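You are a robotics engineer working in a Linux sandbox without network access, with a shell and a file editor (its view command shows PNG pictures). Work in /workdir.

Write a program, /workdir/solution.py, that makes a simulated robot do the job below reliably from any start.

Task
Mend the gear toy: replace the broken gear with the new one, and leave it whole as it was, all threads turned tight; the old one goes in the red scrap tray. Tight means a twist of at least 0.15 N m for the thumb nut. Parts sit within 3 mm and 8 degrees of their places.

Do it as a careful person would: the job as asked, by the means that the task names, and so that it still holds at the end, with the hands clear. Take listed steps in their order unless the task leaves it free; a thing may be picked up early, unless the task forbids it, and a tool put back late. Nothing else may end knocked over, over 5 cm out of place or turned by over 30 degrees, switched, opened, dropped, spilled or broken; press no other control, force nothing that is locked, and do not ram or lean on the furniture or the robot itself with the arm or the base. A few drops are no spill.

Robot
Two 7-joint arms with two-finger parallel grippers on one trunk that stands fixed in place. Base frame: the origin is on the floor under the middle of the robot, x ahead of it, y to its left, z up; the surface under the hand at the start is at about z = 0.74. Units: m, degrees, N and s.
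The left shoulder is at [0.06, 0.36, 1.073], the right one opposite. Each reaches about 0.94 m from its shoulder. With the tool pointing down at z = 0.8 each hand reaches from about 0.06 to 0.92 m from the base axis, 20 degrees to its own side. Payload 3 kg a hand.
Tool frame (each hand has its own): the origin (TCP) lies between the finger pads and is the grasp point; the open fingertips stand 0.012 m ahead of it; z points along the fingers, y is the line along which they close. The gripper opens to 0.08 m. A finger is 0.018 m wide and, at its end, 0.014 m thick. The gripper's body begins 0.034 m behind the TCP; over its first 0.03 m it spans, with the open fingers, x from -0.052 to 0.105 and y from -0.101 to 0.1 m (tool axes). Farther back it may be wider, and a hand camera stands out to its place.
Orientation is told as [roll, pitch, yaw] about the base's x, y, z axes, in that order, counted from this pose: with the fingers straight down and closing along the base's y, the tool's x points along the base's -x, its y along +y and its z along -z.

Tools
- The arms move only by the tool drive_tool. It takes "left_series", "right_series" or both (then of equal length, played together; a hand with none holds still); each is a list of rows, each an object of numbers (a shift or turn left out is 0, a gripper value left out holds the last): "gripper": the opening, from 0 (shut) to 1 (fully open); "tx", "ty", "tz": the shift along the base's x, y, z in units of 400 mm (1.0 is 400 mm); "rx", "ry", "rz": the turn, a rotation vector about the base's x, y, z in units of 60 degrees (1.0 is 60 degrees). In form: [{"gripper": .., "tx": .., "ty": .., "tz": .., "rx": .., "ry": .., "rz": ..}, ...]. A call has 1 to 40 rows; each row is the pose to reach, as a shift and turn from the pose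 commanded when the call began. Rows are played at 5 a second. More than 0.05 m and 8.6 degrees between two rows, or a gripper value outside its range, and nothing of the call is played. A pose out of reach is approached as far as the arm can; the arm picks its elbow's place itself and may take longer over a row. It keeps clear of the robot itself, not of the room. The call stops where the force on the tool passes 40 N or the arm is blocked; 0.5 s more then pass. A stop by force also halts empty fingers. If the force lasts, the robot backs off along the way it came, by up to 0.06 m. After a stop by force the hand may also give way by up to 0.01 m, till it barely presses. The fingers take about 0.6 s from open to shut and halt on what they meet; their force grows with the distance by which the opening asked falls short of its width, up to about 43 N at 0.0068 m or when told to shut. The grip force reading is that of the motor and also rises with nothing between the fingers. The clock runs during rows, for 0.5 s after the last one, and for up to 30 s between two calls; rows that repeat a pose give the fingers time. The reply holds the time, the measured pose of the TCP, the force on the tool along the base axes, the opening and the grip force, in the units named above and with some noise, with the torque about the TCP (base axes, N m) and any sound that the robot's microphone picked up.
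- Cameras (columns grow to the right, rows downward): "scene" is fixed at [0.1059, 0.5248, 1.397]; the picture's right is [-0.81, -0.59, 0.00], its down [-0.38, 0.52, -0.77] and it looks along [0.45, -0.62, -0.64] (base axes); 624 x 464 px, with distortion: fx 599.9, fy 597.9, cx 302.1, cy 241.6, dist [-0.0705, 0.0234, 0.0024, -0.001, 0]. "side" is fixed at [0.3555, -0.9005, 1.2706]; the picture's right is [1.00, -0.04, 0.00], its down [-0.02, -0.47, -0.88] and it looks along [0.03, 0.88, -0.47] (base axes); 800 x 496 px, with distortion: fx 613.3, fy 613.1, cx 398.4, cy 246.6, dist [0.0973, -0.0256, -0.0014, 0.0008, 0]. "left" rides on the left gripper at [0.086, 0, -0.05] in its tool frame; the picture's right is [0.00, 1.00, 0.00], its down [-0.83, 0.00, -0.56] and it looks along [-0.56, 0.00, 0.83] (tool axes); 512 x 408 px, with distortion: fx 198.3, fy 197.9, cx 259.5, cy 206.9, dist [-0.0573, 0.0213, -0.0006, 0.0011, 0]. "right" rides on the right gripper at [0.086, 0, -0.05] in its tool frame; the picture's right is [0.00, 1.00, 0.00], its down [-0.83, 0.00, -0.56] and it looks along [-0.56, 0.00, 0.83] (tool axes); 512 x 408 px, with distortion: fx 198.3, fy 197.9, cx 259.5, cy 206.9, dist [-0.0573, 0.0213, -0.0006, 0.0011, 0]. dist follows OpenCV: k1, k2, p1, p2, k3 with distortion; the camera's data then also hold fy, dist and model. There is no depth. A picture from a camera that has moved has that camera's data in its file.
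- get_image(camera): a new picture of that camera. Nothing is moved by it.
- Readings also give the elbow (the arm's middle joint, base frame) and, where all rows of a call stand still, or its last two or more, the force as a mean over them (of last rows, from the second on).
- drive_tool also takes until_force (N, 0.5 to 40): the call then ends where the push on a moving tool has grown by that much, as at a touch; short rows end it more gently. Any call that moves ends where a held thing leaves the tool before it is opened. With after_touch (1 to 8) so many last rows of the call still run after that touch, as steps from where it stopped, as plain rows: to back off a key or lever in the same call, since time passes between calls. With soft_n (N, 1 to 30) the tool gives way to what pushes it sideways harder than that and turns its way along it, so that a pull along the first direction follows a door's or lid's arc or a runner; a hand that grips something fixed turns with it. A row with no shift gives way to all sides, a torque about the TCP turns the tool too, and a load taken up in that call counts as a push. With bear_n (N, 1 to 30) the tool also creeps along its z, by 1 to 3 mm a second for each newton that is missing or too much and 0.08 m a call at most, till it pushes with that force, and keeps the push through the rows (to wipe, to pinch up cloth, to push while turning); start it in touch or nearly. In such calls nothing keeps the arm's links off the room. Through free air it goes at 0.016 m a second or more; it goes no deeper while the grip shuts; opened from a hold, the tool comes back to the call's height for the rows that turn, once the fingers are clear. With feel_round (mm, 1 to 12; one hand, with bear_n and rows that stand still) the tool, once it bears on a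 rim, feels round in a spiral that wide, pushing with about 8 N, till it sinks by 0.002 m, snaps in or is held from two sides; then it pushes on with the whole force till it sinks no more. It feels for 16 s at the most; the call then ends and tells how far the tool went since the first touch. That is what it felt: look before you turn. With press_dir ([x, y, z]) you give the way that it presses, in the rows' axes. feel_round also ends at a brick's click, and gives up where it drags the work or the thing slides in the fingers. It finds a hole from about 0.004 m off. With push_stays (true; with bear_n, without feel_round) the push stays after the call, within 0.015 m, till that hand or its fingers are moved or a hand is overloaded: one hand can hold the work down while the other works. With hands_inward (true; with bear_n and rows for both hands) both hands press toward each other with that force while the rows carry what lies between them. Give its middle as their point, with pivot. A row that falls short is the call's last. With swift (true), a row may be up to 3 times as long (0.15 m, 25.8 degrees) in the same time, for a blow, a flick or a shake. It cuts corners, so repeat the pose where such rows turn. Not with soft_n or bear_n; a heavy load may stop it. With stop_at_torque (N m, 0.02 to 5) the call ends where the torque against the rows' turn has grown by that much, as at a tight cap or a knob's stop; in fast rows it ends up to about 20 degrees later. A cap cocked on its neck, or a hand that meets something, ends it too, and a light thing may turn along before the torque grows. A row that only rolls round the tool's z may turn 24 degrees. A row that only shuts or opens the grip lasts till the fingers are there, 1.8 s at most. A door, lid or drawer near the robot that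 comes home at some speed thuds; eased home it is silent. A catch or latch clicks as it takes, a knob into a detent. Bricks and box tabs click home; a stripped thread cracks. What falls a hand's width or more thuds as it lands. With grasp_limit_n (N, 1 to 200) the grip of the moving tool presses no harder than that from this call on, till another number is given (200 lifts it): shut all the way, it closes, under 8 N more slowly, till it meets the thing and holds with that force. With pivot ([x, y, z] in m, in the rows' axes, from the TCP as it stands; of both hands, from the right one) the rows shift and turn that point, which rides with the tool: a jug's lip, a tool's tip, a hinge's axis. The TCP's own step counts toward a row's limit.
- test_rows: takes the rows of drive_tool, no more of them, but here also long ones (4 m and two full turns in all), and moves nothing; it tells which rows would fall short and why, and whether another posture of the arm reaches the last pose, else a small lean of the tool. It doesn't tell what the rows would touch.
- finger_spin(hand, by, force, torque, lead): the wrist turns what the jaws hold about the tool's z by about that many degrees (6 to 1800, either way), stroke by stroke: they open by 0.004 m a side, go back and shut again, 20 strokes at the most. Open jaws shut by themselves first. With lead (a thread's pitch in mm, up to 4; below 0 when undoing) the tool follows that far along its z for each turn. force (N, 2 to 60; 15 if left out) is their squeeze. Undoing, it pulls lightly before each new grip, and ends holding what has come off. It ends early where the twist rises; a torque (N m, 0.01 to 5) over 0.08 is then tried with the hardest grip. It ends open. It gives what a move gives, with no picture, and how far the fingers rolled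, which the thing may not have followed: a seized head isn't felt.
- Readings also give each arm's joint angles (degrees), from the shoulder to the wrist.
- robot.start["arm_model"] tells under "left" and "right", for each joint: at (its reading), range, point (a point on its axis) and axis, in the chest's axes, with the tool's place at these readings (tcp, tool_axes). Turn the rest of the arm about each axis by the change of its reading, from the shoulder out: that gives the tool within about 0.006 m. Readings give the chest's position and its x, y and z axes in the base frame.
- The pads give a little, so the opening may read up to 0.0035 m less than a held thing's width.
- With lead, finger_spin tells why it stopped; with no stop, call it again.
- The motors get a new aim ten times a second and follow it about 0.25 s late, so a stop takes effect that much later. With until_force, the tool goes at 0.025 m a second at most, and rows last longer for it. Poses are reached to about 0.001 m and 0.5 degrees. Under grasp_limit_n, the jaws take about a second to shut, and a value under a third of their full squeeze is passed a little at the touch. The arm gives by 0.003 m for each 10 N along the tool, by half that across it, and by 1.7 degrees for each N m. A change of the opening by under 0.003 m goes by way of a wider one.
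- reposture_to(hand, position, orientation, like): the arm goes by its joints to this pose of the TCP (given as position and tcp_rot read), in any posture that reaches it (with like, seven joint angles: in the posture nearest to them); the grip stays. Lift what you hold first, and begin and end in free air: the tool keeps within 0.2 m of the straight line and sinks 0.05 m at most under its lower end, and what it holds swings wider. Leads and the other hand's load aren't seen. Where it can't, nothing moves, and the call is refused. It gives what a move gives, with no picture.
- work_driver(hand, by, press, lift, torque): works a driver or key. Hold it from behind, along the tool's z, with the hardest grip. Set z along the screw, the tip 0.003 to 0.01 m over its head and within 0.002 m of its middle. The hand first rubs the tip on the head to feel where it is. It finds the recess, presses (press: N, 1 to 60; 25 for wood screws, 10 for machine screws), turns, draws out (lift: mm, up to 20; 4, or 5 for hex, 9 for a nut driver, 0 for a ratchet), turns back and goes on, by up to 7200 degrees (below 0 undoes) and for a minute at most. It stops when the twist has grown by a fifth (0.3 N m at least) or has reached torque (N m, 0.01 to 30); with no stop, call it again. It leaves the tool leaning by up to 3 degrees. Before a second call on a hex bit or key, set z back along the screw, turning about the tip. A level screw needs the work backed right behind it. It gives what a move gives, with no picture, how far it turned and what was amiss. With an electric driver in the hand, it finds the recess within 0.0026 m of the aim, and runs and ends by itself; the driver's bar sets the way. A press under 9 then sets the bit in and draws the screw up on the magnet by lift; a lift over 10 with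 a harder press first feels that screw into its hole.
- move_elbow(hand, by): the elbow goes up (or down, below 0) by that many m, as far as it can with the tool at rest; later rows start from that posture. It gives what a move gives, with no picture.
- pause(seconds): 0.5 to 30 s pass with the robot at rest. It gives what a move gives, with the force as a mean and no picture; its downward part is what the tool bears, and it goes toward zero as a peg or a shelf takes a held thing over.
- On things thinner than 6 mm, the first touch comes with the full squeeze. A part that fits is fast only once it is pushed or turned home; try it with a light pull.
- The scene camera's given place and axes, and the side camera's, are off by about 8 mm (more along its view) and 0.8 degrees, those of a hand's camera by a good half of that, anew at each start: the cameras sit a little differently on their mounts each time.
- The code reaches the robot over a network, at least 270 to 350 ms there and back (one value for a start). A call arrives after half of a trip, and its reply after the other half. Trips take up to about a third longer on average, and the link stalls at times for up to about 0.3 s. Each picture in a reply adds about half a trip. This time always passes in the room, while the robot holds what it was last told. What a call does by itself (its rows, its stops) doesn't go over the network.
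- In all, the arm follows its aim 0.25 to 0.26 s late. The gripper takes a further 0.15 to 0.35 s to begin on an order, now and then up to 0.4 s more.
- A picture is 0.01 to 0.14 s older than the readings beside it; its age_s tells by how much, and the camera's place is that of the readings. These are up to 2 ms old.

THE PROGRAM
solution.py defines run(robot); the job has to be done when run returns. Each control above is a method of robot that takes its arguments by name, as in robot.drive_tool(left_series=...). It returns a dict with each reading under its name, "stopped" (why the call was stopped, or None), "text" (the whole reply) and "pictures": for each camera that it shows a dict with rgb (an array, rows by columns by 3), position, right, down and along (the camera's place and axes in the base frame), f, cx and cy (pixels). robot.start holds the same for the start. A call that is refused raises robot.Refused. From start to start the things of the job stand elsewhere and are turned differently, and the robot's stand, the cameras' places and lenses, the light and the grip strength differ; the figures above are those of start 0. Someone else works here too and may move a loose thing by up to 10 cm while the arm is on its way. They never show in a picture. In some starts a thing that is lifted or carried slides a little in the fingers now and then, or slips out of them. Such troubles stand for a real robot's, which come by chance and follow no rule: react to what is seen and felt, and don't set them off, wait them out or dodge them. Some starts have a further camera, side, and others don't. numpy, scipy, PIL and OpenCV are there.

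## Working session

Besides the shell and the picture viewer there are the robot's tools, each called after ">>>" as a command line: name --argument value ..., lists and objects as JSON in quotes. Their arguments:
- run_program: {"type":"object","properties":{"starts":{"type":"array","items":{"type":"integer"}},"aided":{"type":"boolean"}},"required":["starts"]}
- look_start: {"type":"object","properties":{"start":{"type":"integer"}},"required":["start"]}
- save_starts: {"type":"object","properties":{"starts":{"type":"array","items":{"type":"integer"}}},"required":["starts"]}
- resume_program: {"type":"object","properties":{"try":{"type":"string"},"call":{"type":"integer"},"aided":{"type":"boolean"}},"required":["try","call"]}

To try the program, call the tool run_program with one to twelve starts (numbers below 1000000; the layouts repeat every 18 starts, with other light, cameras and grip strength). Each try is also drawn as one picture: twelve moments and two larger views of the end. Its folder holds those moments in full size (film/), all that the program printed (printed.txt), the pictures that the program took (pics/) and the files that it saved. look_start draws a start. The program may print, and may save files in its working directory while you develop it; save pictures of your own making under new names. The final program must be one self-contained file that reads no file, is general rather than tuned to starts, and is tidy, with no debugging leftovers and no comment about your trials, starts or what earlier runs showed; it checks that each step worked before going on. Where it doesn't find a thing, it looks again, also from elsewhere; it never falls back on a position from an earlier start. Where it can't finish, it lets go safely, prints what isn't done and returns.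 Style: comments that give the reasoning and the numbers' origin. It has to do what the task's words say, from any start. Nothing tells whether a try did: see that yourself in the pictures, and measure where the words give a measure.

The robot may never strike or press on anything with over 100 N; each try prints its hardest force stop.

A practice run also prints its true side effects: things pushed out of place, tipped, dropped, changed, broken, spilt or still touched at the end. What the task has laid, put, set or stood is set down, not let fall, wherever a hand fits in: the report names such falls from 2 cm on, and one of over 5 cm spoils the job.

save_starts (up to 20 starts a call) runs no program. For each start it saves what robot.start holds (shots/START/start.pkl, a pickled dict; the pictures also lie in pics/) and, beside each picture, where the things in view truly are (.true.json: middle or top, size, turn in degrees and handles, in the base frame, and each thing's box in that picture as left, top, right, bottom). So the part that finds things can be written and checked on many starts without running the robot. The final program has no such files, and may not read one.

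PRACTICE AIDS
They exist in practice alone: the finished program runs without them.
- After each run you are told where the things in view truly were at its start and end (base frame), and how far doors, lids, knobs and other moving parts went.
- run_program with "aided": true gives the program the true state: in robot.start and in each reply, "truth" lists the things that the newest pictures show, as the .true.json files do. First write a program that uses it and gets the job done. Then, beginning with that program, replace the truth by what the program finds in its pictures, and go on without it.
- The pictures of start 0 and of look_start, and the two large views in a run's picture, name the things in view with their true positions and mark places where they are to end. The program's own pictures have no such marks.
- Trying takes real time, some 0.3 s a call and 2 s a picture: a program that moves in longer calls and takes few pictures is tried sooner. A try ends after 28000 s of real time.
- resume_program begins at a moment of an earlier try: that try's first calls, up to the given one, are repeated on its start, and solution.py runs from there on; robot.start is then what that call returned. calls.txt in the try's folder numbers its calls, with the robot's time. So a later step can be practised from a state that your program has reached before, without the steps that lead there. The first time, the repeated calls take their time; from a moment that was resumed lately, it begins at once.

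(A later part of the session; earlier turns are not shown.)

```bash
            if np.linalg.norm(way - point[:2], axis=1).min() > 0.42 and (
                    other.sign * (point[1] - goal[1, 3]) > 0.25):
                break
        wrist = np.clip(other.wrist(other.pose), -Hand.WRIST_ROOM, Hand.WRIST_ROOM)
        other.follow(other.route(tool_pose(point, other.yaw_at(point, wrist)), point[2], 1))

    def travel(self, hand, goal, opening=None, beside=False):
        """Take the lowest way to a pose that leaves 15 mm of room all round.

        With beside, the other hand stays, and this one turns before it sets out.
        """
        if not beside:
            self.make_room(hand, goal)
        points = hand_skin(round(max(hand.width, opening or 0) / MM))
        part = self.held_by(hand)
        if part:
            points = np.vstack([points, carried(part.local, part.skin)])
        obstacles = self.obstacles()
        lowest = max(hand.pose[2, 3], goal[2, 3])
        ways = []
        for height, turn_at in itertools.product(np.arange(lowest, max(lowest, 0.93) + MM, 0.012),
                                                 (0,) if beside else (0.5, 0, 1)):
            legs = hand.route(goal, height, turn_at, fineness=3)[1:-1]
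            swept = np.vstack([carried(pose, points) for leg in legs for pose in leg] or [points])
            ways.append((clearance(obstacles, swept, 0.015), height, turn_at))
            if ways[-1][0] == 0.015:
                break
        _, height, turn_at = max(ways, key=lambda way: way[0])
        hand.follow(hand.route(goal, height, turn_at), opening)

    def come_to(self, hand, thing, pose, opening=None):
        """Bring a hand to a pose in a thing's frame, and see from there that the thing has stayed."""
        for _ in range(3):
            goal = thing.pose @ pose
            if np.isinf(hand.strain(goal)):
                raise Trouble(f"the {thing.name} is out of the {hand.side} hand's reach")
            self.travel(hand, goal, opening)
            view = hand.look()
            if self.held_by(hand):
                self.check_hold(hand, view)
            if not self.measure(view, thing):
                break
            if apart(goal, thing.pose @ pose) < 0.012:
                return view
        raise Missing(thing)

    # Choosing grips and places

    def awkwardness(self, hand, pose, opening, obstacles):
        """How hard a pose is to reach and how tight; infinite if it can't be taken."""
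        strain = hand.strain(pose)
        if np.isinf(strain):
            return strain
        room = clearance(obstacles, carried(pose, hand_skin(round(opening / MM))), 0.02)
        return strain + ((0.02 - room) / 0.006) ** 2

    def effort(self, hand, start, goal):
        """A small cost for the way between two poses, to choose among equals."""
        return apart(start, goal) + abs(hand.wrist(start) - hand.wrist(goal)) / 600

    def best_grip(self, part, targets=()):
        """The hand, and its pose in the part's frame, that best suit the part and a target."""
        obstacles = self.obstacles(but=part)
        choices = []
        for hand, yaw in itertools.product(self.hands, part.grip_turns):
            grip = part.grip_pose(yaw)
            start = part.pose @ grip
            cost = (self.awkwardness(hand, start, part.opening, obstacles)
                    + self.effort(hand, hand.pose, start))
            if targets and np.isfinite(cost):
                cost += self.best_target(hand, part, grip, targets, obstacles)[0]
            choices.append((cost, hand, grip))
        cost, hand, grip = min(choices, key=lambda choice: choice[0])
        if np.isinf(cost):
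            raise Trouble(f"no hand can take the {part.name} where it has to go")
        return hand, grip

    def best_target(self, hand, part, grip, targets, obstacles):
        """Of poses that are all right for a part, the easiest with this grip, with its cost."""
        return min(((self.awkwardness(hand, target @ grip, part.opening, obstacles)
                     + self.effort(hand, part.pose @ grip, target @ grip), target)
                    for target in targets), key=lambda choice: choice[0])

    def parking(self, hand, part, grip, keep_clear=()):
        """The nearest pose on the mat with room to set a part down and take it up again."""
        obstacles = self.obstacles(but=part, more=keep_clear)
        start = part.pose @ grip
        upright = part.grip_pose(tool_yaw(grip))
        options = sorted((10 * np.linalg.norm(spot - place(part.pose)[:2]) + abs(angle) / 200,
                          angle, *spot)
                         for spot in self.table.spots() for angle in range(-90, 91, 30))
        best = np.inf, None
        for cost, angle, x, y in options:
            if cost > best[0]:
                break
            pose = level((x, y, MAT), heading(part.pose) + angle)
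            points = carried(pose, part.skin)
            if np.isinf(hand.strain(pose @ grip)) or not self.table.is_free(points):
                continue
            cost += ((0.035 - clearance(obstacles, points, 0.035)) / 0.008) ** 2
            for tool in (grip, upright):
                if cost < best[0]:
                    cost += self.awkwardness(hand, pose @ tool, part.opening, obstacles)
            best = min(best, (cost + self.effort(hand, start, pose @ grip), pose),
                       key=lambda choice: choice[0])
        return best

    # Handling

    def take(self, hand, part, force=CARRY_FORCE):
        """Shut the fingers on a part, which they centre between them."""
        hand.shut(force)
        if abs(hand.width - part.width) > 0.004:
            hand.open(part.opening)
            hand.rise(HOVER)
            raise Missing(part)
        local = inverse(hand.pose) @ part.pose
        return shift(y=-local[1, 3]) @ local

    def lift(self, hand, part, local, height):
        """Lift a gripped part; if it drags the toy along, put it back."""
        start = hand.pose
        if hand.rise(height, 0.005, until_force=3):
            hand.glide(start, 0.005, until_force=5)
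            raise Trouble(f"the {part.name} doesn't come free")
        part.carrier, part.local = hand, local

    def pick_up(self, part, targets=()):
        """Get a loose part into a hand that can take it to one of the targets."""
        if isinstance(part.carrier, Hand):
            return part.carrier
        hand, grip = self.best_grip(part, targets)
        self.come_to(hand, part, raised(grip, HOVER), part.opening)
        hand.approach(part.pose @ grip)
        self.lift(hand, part, self.take(hand, part), 0.015)
        return hand

    def set_down(self, hand, part, pose, carrier=None):
        """Lower a part from over a pose until it stands, and let go."""
        goal = pose @ inverse(part.local)
        hand.glide(raised(goal, 0.005), 0.005, until_force=3)
        if not hand.push_down(0.02, 2) or hand.pose[2, 3] > goal[2, 3] + 0.004:
            hand.rise(0.03)
            raise Trouble(f"the {part.name} found no footing")
        standing = part.pose
        part.put(level((*place(standing)[:2], pose[2, 3]), heading(standing)), carrier)
        hand.open(part.opening)
        hand.rise(HOVER)
        if not self.measure(hand.look(), part):
            raise Missing(part)

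    def park(self, part, keep_clear=()):
        """Set a held part aside on the mat."""
        hand = part.carrier
        cost, pose = self.parking(hand, part, inverse(part.local), keep_clear)
        if np.isinf(cost):
            raise Trouble(f"there is no room for the {part.name}")
        self.travel(hand, raised(pose @ inverse(part.local), 0.02))
        self.check_hold(hand, hand.look())
        self.set_down(hand, part, pose)

    def clear_hands(self):
        """Let go of whatever is still fixed to the toy, and lift both hands off."""
        for hand in self.hands:
            if hand.pose[2, 3] < MAT + 0.12:
                if not self.held_by(hand):
                    hand.open(min(hand.width + 0.008, 0.08))
                hand.rise(MAT + 0.13 - hand.pose[2, 3])


E
cat > dev/src/p7_job.py <<'E'
# ---------------------------------------------------------------------------
# The job. Each step goes on from wherever its part is, so it can be tried again.
# ---------------------------------------------------------------------------

DOWN = [0, 0, -1]
PITCH = 1 * MM  # of the M6 studs
THREAD = 6 * MM  # a nut has six turns to run from the thread's start to the cover
STROKE = 2 * Hand.WRIST_ROOM
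NUT_OPENING = 0.033  # wider fingers would catch on the cover's ribs as the wrist turns back


class Job(Bench):
    def steps(self):
        """What there is to do, in the order of the leaflet: first backwards, then forwards."""
        steps = [("find the things", self.survey)]
        steps += [(f"check the {hand.side} camera", self.calibrate, hand)
                  for hand in self.hands[::-1]]
        steps += [(f"pull off the {part.name}", self.pull_off, part)
                  for part in (self.flower, self.crank)]
        steps += [("unscrew a thumb nut", self.unscrew, nut) for nut in self.nuts[::-1]]
        steps += [("lift off the cover", self.uncover),
                  ("put the broken gear in the tray", self.scrap),
                  ("fit the new gear", self.fit_gear),
                  ("put the cover back", self.fit_cover)]
        steps += [("screw a thumb nut tight", self.screw_on, nut) for nut in self.nuts]
        steps += [(f"push the {part.name} home", self.push_on, part)
                  for part in (self.crank, self.flower)]
        return steps + [("look the toy over", self.look_over)]

    def attempt(self, step, *arguments):
        """Do a step; after a trouble, lift the hands, look for what is missing and try again."""
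        missing = None
        for tries_left in range(5, -1, -1):
            try:
                if missing:
                    self.find(missing)
                    missing = None
                return step(*arguments)
            except Trouble as trouble:
                if not tries_left:
                    raise
                print(f"Trying again: {trouble}.")
                missing = trouble.thing if isinstance(trouble, Missing) else missing
                self.clear_hands()

    def let_go(self):
        """Set down what the hands hold and move them clear."""
        self.clear_hands()
        for part in self.parts:
            if isinstance(part.carrier, Hand):
                self.park(part)
        self.withdraw()

    def withdraw(self):
        for hand in self.hands:
            hand.rise(max(0.98 - hand.pose[2, 3], 0), Hand.STEP)

    # Taking the toy apart

    def pulling(self, part):
        """For pulling off the crank or flower: the puller, and in the toy's frame both tools.

        Their catches hold more than the toy weighs, so the other hand presses on the other
        shaft, 84 mm away. The hands only fit side by side when they lean apart.
        """
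        end = np.sign(part.seat[0, 3])
        puller = self.hands[int(end * self.toy.pose[1, 0] < 0)]
        grip = part.seat @ part.grip_pose(0 if part is self.crank else 180 - heading(part.seat), 18)
        # The leaning fingertips bear on the crank's hub, or on the cover astride the bare shaft.
        height = 0.089 if part is self.flower else 0.060
        return puller, grip, tool_pose((-end * 0.042, 0, height), 90 - 90 * end, 32)

    def pull_off(self, part):
        if part.carrier is self.toy:
            puller, _, press = self.pulling(part)
            holder = self.other(puller)
            opening = 0 if part is self.flower else 0.018
            self.come_to(holder, self.toy, tool_pose((press[0, 3], 0, 0.14), tool_yaw(press)), 0.08)
            press = self.toy.pose @ press
            self.travel(holder, raised(press, 0.04), opening)
            holder.approach(raised(press, 0.005))
            if not holder.push_down(0.009, 3):
                raise Missing(self.toy)
            holder.drive([row()] * 5, bear_n=20, press_dir=DOWN, push_stays=True)

            self.travel(puller, raised(self.toy.pose @ self.pulling(part)[1], HOVER), part.opening,
                        beside=True)
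            if not self.measure(puller.look(), part, (2, 2, 0, 0, 0, 30)):
                raise Missing(self.toy)
            part.seat = level(place(part.seat), heading(part.local))
            puller.approach(self.toy.pose @ part.local @ inverse(part.seat) @ self.pulling(part)[1])
            local = self.take(puller, part, 200)
            if puller.rise(0.035, 0.005):
                raise Trouble(f"the {part.name} doesn't come off")
            if puller.width < part.width / 2:
                raise Trouble(f"the fingers slid off the {part.name}")
            part.carrier, part.local = puller, local
            holder.glide(raised(holder.pose @ shift(z=-0.04), 0.04))
        if isinstance(part.carrier, Hand):
            # The flower mustn't stand where the hands go next.
            tools = self.pulling(self.crank)[1:] if part is self.flower else ()
            self.park(part, [carried(self.toy.pose @ tool, hand_skin(36)) for tool in tools])

    def nut_pose(self, hand, nut, height, wrist):
        """The tool's pose at the top 4.5 mm of a nut that stands this high over its seat."""
        point = carried(self.toy.pose @ nut.seat, (0, 0, nut.grip + height))
        return tool_pose(point, hand.yaw_at(point, wrist))

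    def across(self, hand, nut, off):
        """The tool's pose at a nut, closing this many degrees off the toy's width."""
        point = carried(self.toy.pose @ nut.seat, (0, 0, nut.grip))
        poses = [tool_pose(point, heading(self.toy.pose) + off + flip) for flip in (0, 180)]
        return min(poses, key=lambda pose: abs(hand.wrist(pose)))

    def hand_at(self, nut):
        return min(self.hands, key=lambda hand: hand.strain(self.across(hand, nut, 0))
                   + apart(hand.pose, nut.pose))

    def wrench(self, hand, nut, angle, **options):
        """Turn a seated nut with the hardest grip; gives why the turn was stopped, or None.

        The fingers go 5 mm deeper for it, where they keep clear of the cover's ribs only across
        the toy. They also bear down, with about 12 N, or the toy would turn on the mat.
        """
        start = self.across(hand, nut, -np.sign(angle) * 25)
        hand.follow(hand.route(start, hand.pose[2, 3], 0), NUT_OPENING)
        hand.approach(raised(start, -0.005))
        self.take(hand, nut, 200)
        hand.drive([row((0, 0, -0.0025)), row((0, 0, -0.005))])
        count = int(abs(angle) / 3)
        stopped = hand.drive([row(swing=(0, 0, angle * (k + 1) / count)) for k in range(count)],
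                             **options)
        hand.drive([row(opening=NUT_OPENING)])
        hand.glide(tool_pose(place(start), tool_yaw(hand.pose)))
        return stopped

    def wind_back(self, hand, nut, way, height):
        """Open and turn the wrist to where a stroke begins; way is 1 to undo and -1 to do up."""
        start = self.nut_pose(hand, nut, height, -way * hand.sign * Hand.WRIST_ROOM)
        angle = hand.sign * (hand.wrist(start) - hand.wrist(hand.pose))
        count = int(abs(angle) / Hand.ROLL) + 1
        rows = [row(swing=(0, 0, angle * k / count)) for k in range(count + 1)]
        if hand.drive([dict(rows[0], **row(opening=NUT_OPENING))] + rows[1:]):
            raise Trouble("a finger caught on the toy")
        return start

    def stroke(self, hand, nut, way, climb, **options):
        """Turn a nut as far as the wrist goes, with a light grip that can't drag the toy."""
        shares = [k / 12 for k in range(1, 13)] + [1]
        stopped = hand.drive([row(opening=0)] + [row((0, 0, climb * share),
                                                     (0, 0, way * STROKE * share))
                                                 for share in shares], grasp_limit_n=12, **options)
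        if abs(hand.width - nut.width) > 0.003:
            raise Trouble("the thumb nut isn't between the fingers")
        return stopped

    def unscrew(self, nut):
        if nut.carrier is self.toy:
            hand = self.hand_at(nut)
            hover = raised(self.across(hand, nut, -25), HOVER)
            self.come_to(hand, self.toy, inverse(self.toy.pose) @ hover, NUT_OPENING)
            hand.approach(self.across(hand, nut, -25))
            self.wrench(hand, nut, 54)
            height, strokes = 0, 0
            while nut.carrier is self.toy:
                start = self.wind_back(hand, nut, 1, height)
                if strokes == 0 or apart(hand.pose, start) > 1.2 * MM:
                    hand.approach(start)
                climb = min(PITCH * STROKE / 360, THREAD - height)
                self.stroke(hand, nut, 1, climb)
                height, strokes = height + climb, strokes + 1
                if strokes * STROKE / 360 * PITCH > THREAD + 0.2 * MM:
                    # A light pull tells whether it is off the thread.
                    rest = hand.pose
                    local = inverse(rest) @ raised(self.toy.pose @ nut.seat, THREAD)
                    if not hand.rise(0.012, 0.002, until_force=2):
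                        nut.carrier, nut.local = hand, shift(y=-local[1, 3]) @ local
                    elif strokes < 11:
                        hand.glide(rest)
                    else:
                        hand.glide(rest)
                        raise Trouble("the thumb nut doesn't come off")
        if isinstance(nut.carrier, Hand):
            self.park(nut)

    def uncover(self):
        cover = self.cover
        if cover.carrier is self.toy:
            choices = [(hand.strain(cover.pose @ grip) + self.effort(hand, hand.pose, cover.pose @ grip)
                        + self.parking(hand, cover, grip)[0], hand, grip)
                       for hand in self.hands for grip in map(cover.grip_pose, cover.grip_turns)
                       if np.isfinite(hand.strain(cover.pose @ grip))]
            if not choices:
                raise Trouble("the cover is out of reach")
            _, hand, grip = min(choices, key=lambda choice: choice[0])
            self.draw_out(hand, cover, grip)
        if isinstance(cover.carrier, Hand):
            self.park(cover)

    def draw_out(self, hand, part, grip):
        """Lift a part that sits loosely in the toy straight up off its shafts."""
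        self.come_to(hand, self.toy, raised(part.local @ grip, HOVER), part.opening)
        hand.approach(part.pose @ grip)
        self.lift(hand, part, self.take(hand, part), part.entry + 0.006)

    def scrap(self):
        gear = self.old_gear
        places = [level((0, 0, 0.004), angle) for angle in range(0, 360, 30)]
        targets = [self.tray.pose @ pose for pose in places]
        if gear.carrier is self.toy:
            hand, grip = self.best_grip(gear, targets)
            self.draw_out(hand, gear, grip)
        hand = self.pick_up(gear, targets)
        grip = inverse(gear.local)
        _, target = self.best_target(hand, gear, grip, targets, self.obstacles())
        inside = inverse(self.tray.pose) @ target
        self.come_to(hand, self.tray, raised(inside @ grip, HOVER))
        self.set_down(hand, gear, self.tray.pose @ inside, self.tray)

    # Putting it together

    def bring(self, part, angles=(0,), aside=0):
        """Hold a part over its seat, turned by the easiest of the angles; gives the hand.

        The hand looks at the toy from there, or from this far aside if the part is in the way.
        """
        def targets():
            return [spun(self.toy.pose @ part.seat, angle) for angle in angles]

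        hand = self.pick_up(part, targets())
        grip = inverse(part.local)
        cost, target = self.best_target(hand, part, grip, targets(), self.obstacles())
        if np.isinf(cost):
            self.park(part)
            raise Trouble(f"the {part.name} needs another grip")
        part.seat = inverse(self.toy.pose) @ target
        hovers = [shift(y=side * aside) @ raised(part.seat @ grip, part.entry + 0.025)
                  for side in (-1, 1)]
        obstacles = self.obstacles()
        hover = min(hovers, key=lambda pose: self.effort(hand, hand.pose, self.toy.pose @ pose)
                    + self.awkwardness(hand, self.toy.pose @ pose, part.opening, obstacles))
        return hand, self.come_to(hand, self.toy, hover)

    def gap(self, part):
        """How far a held part is above its seat."""
        return part.pose[2, 3] - (self.toy.pose @ part.seat)[2, 3]

    def lower_on(self, hand, part, force, rest=0):
        """Lower a part on its shafts until it is rest above its seat; feel round if it jams."""
        goal = self.toy.pose @ part.seat @ inverse(part.local)
        hand.glide(raised(goal, part.entry + 0.02))
        hand.approach(raised(goal, part.entry + 0.002))
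        hand.push_down(self.gap(part) - rest + 0.004, force)
        for _ in range(2):
            if self.gap(part) < rest + 0.002:
                return
            if part is self.new_gear and self.gap(part) < 0.008:
                # It is on its pin, but tooth stands on tooth.
                hand.drive([row(swing=(0, 0, angle)) for angle in
                            (2, 4, 6, 8, 4, 0, -2, -4, -6, -8, -4, 0)], bear_n=5, press_dir=DOWN)
            else:
                hand.drive([row()] * 5, bear_n=8, feel_round=2.5, press_dir=DOWN)
            hand.push_down(max(self.gap(part) - rest, 0) + 0.004, force)
        if self.gap(part) >= rest + 0.002:
            hand.rise(part.entry + 0.01 - self.gap(part), 0.005)
            self.park(part)
            raise Trouble(f"the {part.name} didn't go on")

    def leave(self, hand, part):
        """Let go of a seated part, and see where the toy is after that."""
        part.carrier, part.local = self.toy, part.seat
        hand.open(part.opening)
        hand.rise(HOVER)
        view = hand.look()
        self.measure(view, self.toy)
        return view

    def fit_gear(self):
        gear = self.new_gear
        hand, view = self.bring(gear, np.arange(16) * 22.5)
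        # Teeth mesh when 16 times its turn and 12 times a neighbour's add up to half a tooth.
        for small in self.small_gears:
            self.measure(view, small, (0.5, 0.5, 0, 0, 0, 10))
        phase = np.angle(sum(np.exp(1j * np.radians(180 - 12 * heading(small.local)))
                             for small in self.small_gears), deg=True) / 16
        gear.seat = spun(gear.seat, wrap(phase - heading(gear.seat), 22.5))
        self.lower_on(hand, gear, 6)
        self.leave(hand, gear)

    def fit_cover(self):
        hand, _ = self.bring(self.cover, aside=0.08)
        self.lower_on(hand, self.cover, 5)
        self.leave(hand, self.cover)

    def screw_on(self, nut):
        if nut.carrier is not self.toy:
            hand, _ = self.bring(nut, range(0, 360, 30))
            self.lower_on(hand, nut, 3, THREAD)
            nut.carrier, nut.local = self.toy, raised(nut.seat, THREAD)
        else:
            hand = self.hand_at(nut)
            hover = raised(self.across(hand, nut, 0), HOVER)
            self.come_to(hand, self.toy, inverse(self.toy.pose) @ hover, NUT_OPENING)
        height = nut.local[2, 3] - nut.seat[2, 3]
        for strokes in range(12):
            start = self.wind_back(hand, nut, -1, height)
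            if strokes == 0 or apart(hand.pose, start) > 1.2 * MM:
                hand.approach(start)
            climb = min(PITCH * STROKE / 360, height)
            # Running free, the nut takes about 0.01 N m.
            stopped = self.stroke(hand, nut, -1, -climb, stop_at_torque=0.07)
            height -= climb
            nut.local = raised(nut.seat, height)
            if stopped and height < 1.5 * MM:
                hand.open(NUT_OPENING)
                # 0.15 N m is asked for; the fingers slip over the lobes from about 0.3.
                for torque in (0.24, 0.2):
                    if "torque" in (self.wrench(hand, nut, -72, stop_at_torque=torque) or ""):
                        nut.local = nut.seat
                        hand.rise(HOVER)
                        return
        raise Trouble("the thumb nut doesn't get tight")

    def push_on(self, part):
        hand, _ = self.bring(part)
        hand.shut(200)
        # Its catch takes at about 10 N, has 1.3 mm of play, and then holds against a light pull.
        self.lower_on(hand, part, 18)
        fast = hand.rise(0.005, 0.001, until_force=2)
        hand.push_down(0.008, 18)
        if not fast:
            raise Trouble(f"the {part.name} isn't fast")
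        self.leave(hand, part)

    def look_over(self):
        self.withdraw()


def run(robot):
    job = Job(robot)
    steps = job.steps()
    for index, (_, *step) in enumerate(steps):
        try:
            job.attempt(*step)
        except Trouble as trouble:
            print(f"Giving up: {trouble}. Not done: {'; '.join(step[0] for step in steps[index:])}.")
            try:
                job.let_go()
            except Trouble as further:
                print(f"The hands may not be clear: {further}.")
            return
    print("The toy is mended, and the broken gear is in the scrap tray.")
E
cat > dev/harness.py <<'E'


# ======================= development harness (not in the final file) =======================
import pickle, time, os, traceback
_LOG = open('log.txt', 'w'); _REC = []; _N = [0]; _TR = [None]; _JOB = [None]
def log(*a): _LOG.write(' '.join(str(x) for x in a) + '\n'); _LOG.flush()
def _p(T): return '(%.1f %.1f %.1f y%.1f t%.1f)' % (*(place(T) * 1000), heading(T), tilt(T))
_NAMES = {'toy': 'gear toy base', 'scrap tray': 'red scrap tray', 'cover': 'gear cover'}
def _truth(name, near):
    c = [t for t in (_TR[0] or []) if t['name'] == _NAMES.get(name, name) and 'centre' in t]
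    if not c: return ''
    t = min(c, key=lambda t: np.linalg.norm(np.array(t['centre'][:2]) - near[:2]))
    return 'TRUE %s y%s t%s z%s' % (t['centre'][:2], t['yaw'], t['tilt'], t['foot_top_z'])
class _Robot:
    def __init__(s, r): s.r = r; s.start = r.start; s.Refused = r.Refused
    def __getattr__(s, name):
        def call(**kw):
            rep = getattr(s.r, name)(**kw); _N[0] += 1
            if name == 'get_image':
                _TR[0] = rep.get('truth'); log('#%d pic%d %s' % (_N[0], len(_REC), kw['camera']))
            elif name == 'drive_tool':
                n = 'left' if 'left_series' in kw else 'right'; rows = kw[n + '_series']
                o = {k: v for k, v in kw.items() if 'series' not in k and k != 'press_dir'}
                extra = [l[:150] for l in rep['text'].split('\n') if l and not l.startswith(('left_', 'right_', 'chest', 'clock', 'left joints', 'right joints'))]
                log('#%d %.0fs %s x%d' % (_N[0], rep['clock'], n[0], len(rows)), rep[n + '_position'], rep[n + '_tcp_rot'], 'w', rep[n + '_grip_width'], 'F', rep.get(n + '_mean force', rep[n + '_force']), 'Tz', rep[n + '_ft_torque'][2],
                    'j', [round(rep[n + '_joint angles'][k]) for k in (2, 3, 6)], o or '', extra or '')
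            return rep
        return call
_look = Hand.look
def _look2(s):
    pic = s.robot.get_image(camera=s.side)['pictures'][s.side]; v = View(pic, s.offset, s.mount, s.width); v.index = len(_REC)
    rec = dict(pic={k: x for k, x in pic.items() if k != 'rgb'}, jpg=cv2.imencode('.png', np.asarray(pic['rgb']))[1], offset=s.offset, mount=s.mount, opening=s.width, side=s.side, truth=_TR[0], call=_N[0],
               belief={(t.name, i): (t.pose, getattr(t.carrier, 'name', getattr(t.carrier, 'side', None))) for i, t in enumerate(_JOB[0].things())})
    _REC.append(1)
    with open('views.pkl', 'ab') as f: pickle.dump(rec, f)
    return v
Hand.look = _look2
_fit = fit; _LAST = [None]
def fit(*a, **k):
    r = _fit(*a, **k); _LAST[0] = r; return r
def _wrap(cls, name, after):
    f = getattr(cls, name)
    def g(s, *a, **k):
        pre = after(s, a, None, None); r = f(s, *a, **k); after(s, a, r, pre if pre is not None else 0); return r
    setattr(cls, name, g)
def _m(s, a, r, pre):
    t = a[1]
    if pre is None: return t.pose
    d = inverse(pre) @ _LAST[0][0]
    log('   measure', t.name, r, 'share %.2f' % _LAST[0][1], _p(_LAST[0][0]), 'change', _p(d), _truth(t.name, place(t.pose)))
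_wrap(Bench, 'measure', _m)
def _h(s, a, r, pre):
    t = s.held_by(a[0])
    if pre is None: return t.local
    log('   hold', t.name, 'share %.2f' % _LAST[0][1], 'in tool', np.round(place(t.local) * 1000, 1), 'was', np.round(place(pre) * 1000, 1), 'turned', np.round(turn_between(pre, t.local), 1), _p(t.pose), _truth(t.name, place(t.pose)))
_wrap(Bench, 'check_hold', _h)
def _r(s, a, r, pre):
    if pre is not None: log('   recognise', a[1].name, r, _p(a[1].pose) + _truth(a[1].name, place(a[1].pose)) if r else '')
_wrap(Bench, 'recognise', _r)
def _c(s, a, r, pre):
    if pre is not None:
        k = inverse(NOMINAL_MOUNT) @ a[0].mount
        log('   mount', np.round(np.r_[place(k) / MM, turn_between(np.eye(4), k)], 2), _p(s.toy.pose), _truth('toy', place(s.toy.pose)))
_wrap(Bench, 'calibrate', _c)
_print = print
def print(*a): log('!!', *a); _print(*a)
def run(robot):
    R = _Robot(robot); first = 0
    if RESUME:
        first, job, N = pickle.load(open(RESUME, 'rb')); _N[0] = N
        R.start = pickle.load(open(os.path.join(os.path.dirname(RESUME), 'start.pkl'), 'rb'))
    else:
        pickle.dump({k: v for k, v in robot.start.items()}, open('start.pkl', 'wb'))
    fresh = Job(R); _JOB[0] = fresh
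    if RESUME: _restore(fresh, job)
    job = fresh; steps = job.steps(); t0 = time.time()
    try:
        for index, (name, *step) in enumerate(steps):
            if index < first: continue
            if index >= STOP: break
            log('==', index, name, 'call', _N[0], 'real %.0f cpu %.0f' % (time.time() - t0, time.process_time()))
            pickle.dump((index, _state(job), _N[0]), open('state%02d.pkl' % index, 'wb'))
            try: job.attempt(*step)
            except Trouble as e:
                print('GAVE UP at', index, name, e); job.let_go(); return
        print('DONE', job.hands[0].readings['clock'], 'real %.0f cpu %.0f' % (time.time() - t0, time.process_time()))
    except Exception:
        print(traceback.format_exc()[-900:])
def _all(j): return [j.toy, j.tray] + j.parts
def _state(j):
    every = _all(j) + j.hands
    return dict(things=[({k: v for k, v in vars(t).items() if k not in ('carrier', 'shape', 'skin')}, every.index(t.carrier) if t.carrier else None) for t in _all(j)],
                mounts=[h.mount for h in j.hands], readings={k: v for k, v in j.hands[0].readings.items() if k not in ('pictures', 'arm_model')}, table=j.table and vars(j.table))
def _restore(j, st):
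    every = _all(j) + j.hands
    for t, (d, c) in zip(_all(j), st['things']):
        t.local = d['local']; t.carrier = None if c is None else every[c]
        if 'seat' in d: t.seat = d['seat']
    for h, m in zip(j.hands, st['mounts']): h.mount = m
    j.hands[0].readings.update(st['readings'])
    if st['table']: j.table = Table.__new__(Table); vars(j.table).update(st['table'])
E
cat > dev/build.py <<'E'
"""build.py final | build.py dev [STOP] [RESUME state file]"""
import glob,sys
src=''.join(open(f).read() for f in sorted(glob.glob('/workdir/dev/src/p*.py')))
if sys.argv[1]=='dev':
    src+=open('/workdir/dev/harness.py').read()
    src+='STOP = %d\nRESUME = %r\n'%(int(sys.argv[2]) if len(sys.argv)>2 else 99, sys.argv[3] if len(sys.argv)>3 else None)
    if len(sys.argv)>4: src+=open(sys.argv[4]).read()
open('/workdir/solution.py','w').write(src); compile(src,'s','exec'); print(src.count('\n'),'lines')
E
python3 dev/build.py dev 3; python3 -m pyflakes solution.py 2>/dev/null | head; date
```

```text
1551 lines
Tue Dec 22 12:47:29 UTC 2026
```

```bash
cd /workdir; ls; wc -l dev/src/*.py dev/harness.py dev/build.py; ls runs | tail -5
```

```text
dev
pics
runs
shots
solution.py
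start0
   87 dev/src/p1_geometry.py
   91 dev/src/p2_shapes.py
  298 dev/src/p3_vision.py
  172 dev/src/p4_hand.py
  115 dev/src/p5_room.py
  333 dev/src/p6_bench.py
  352 dev/src/p7_job.py
  101 dev/harness.py
    8 dev/build.py
 1557 total
029_start15
030_start15
031_start15
032_start15
033_start15
```

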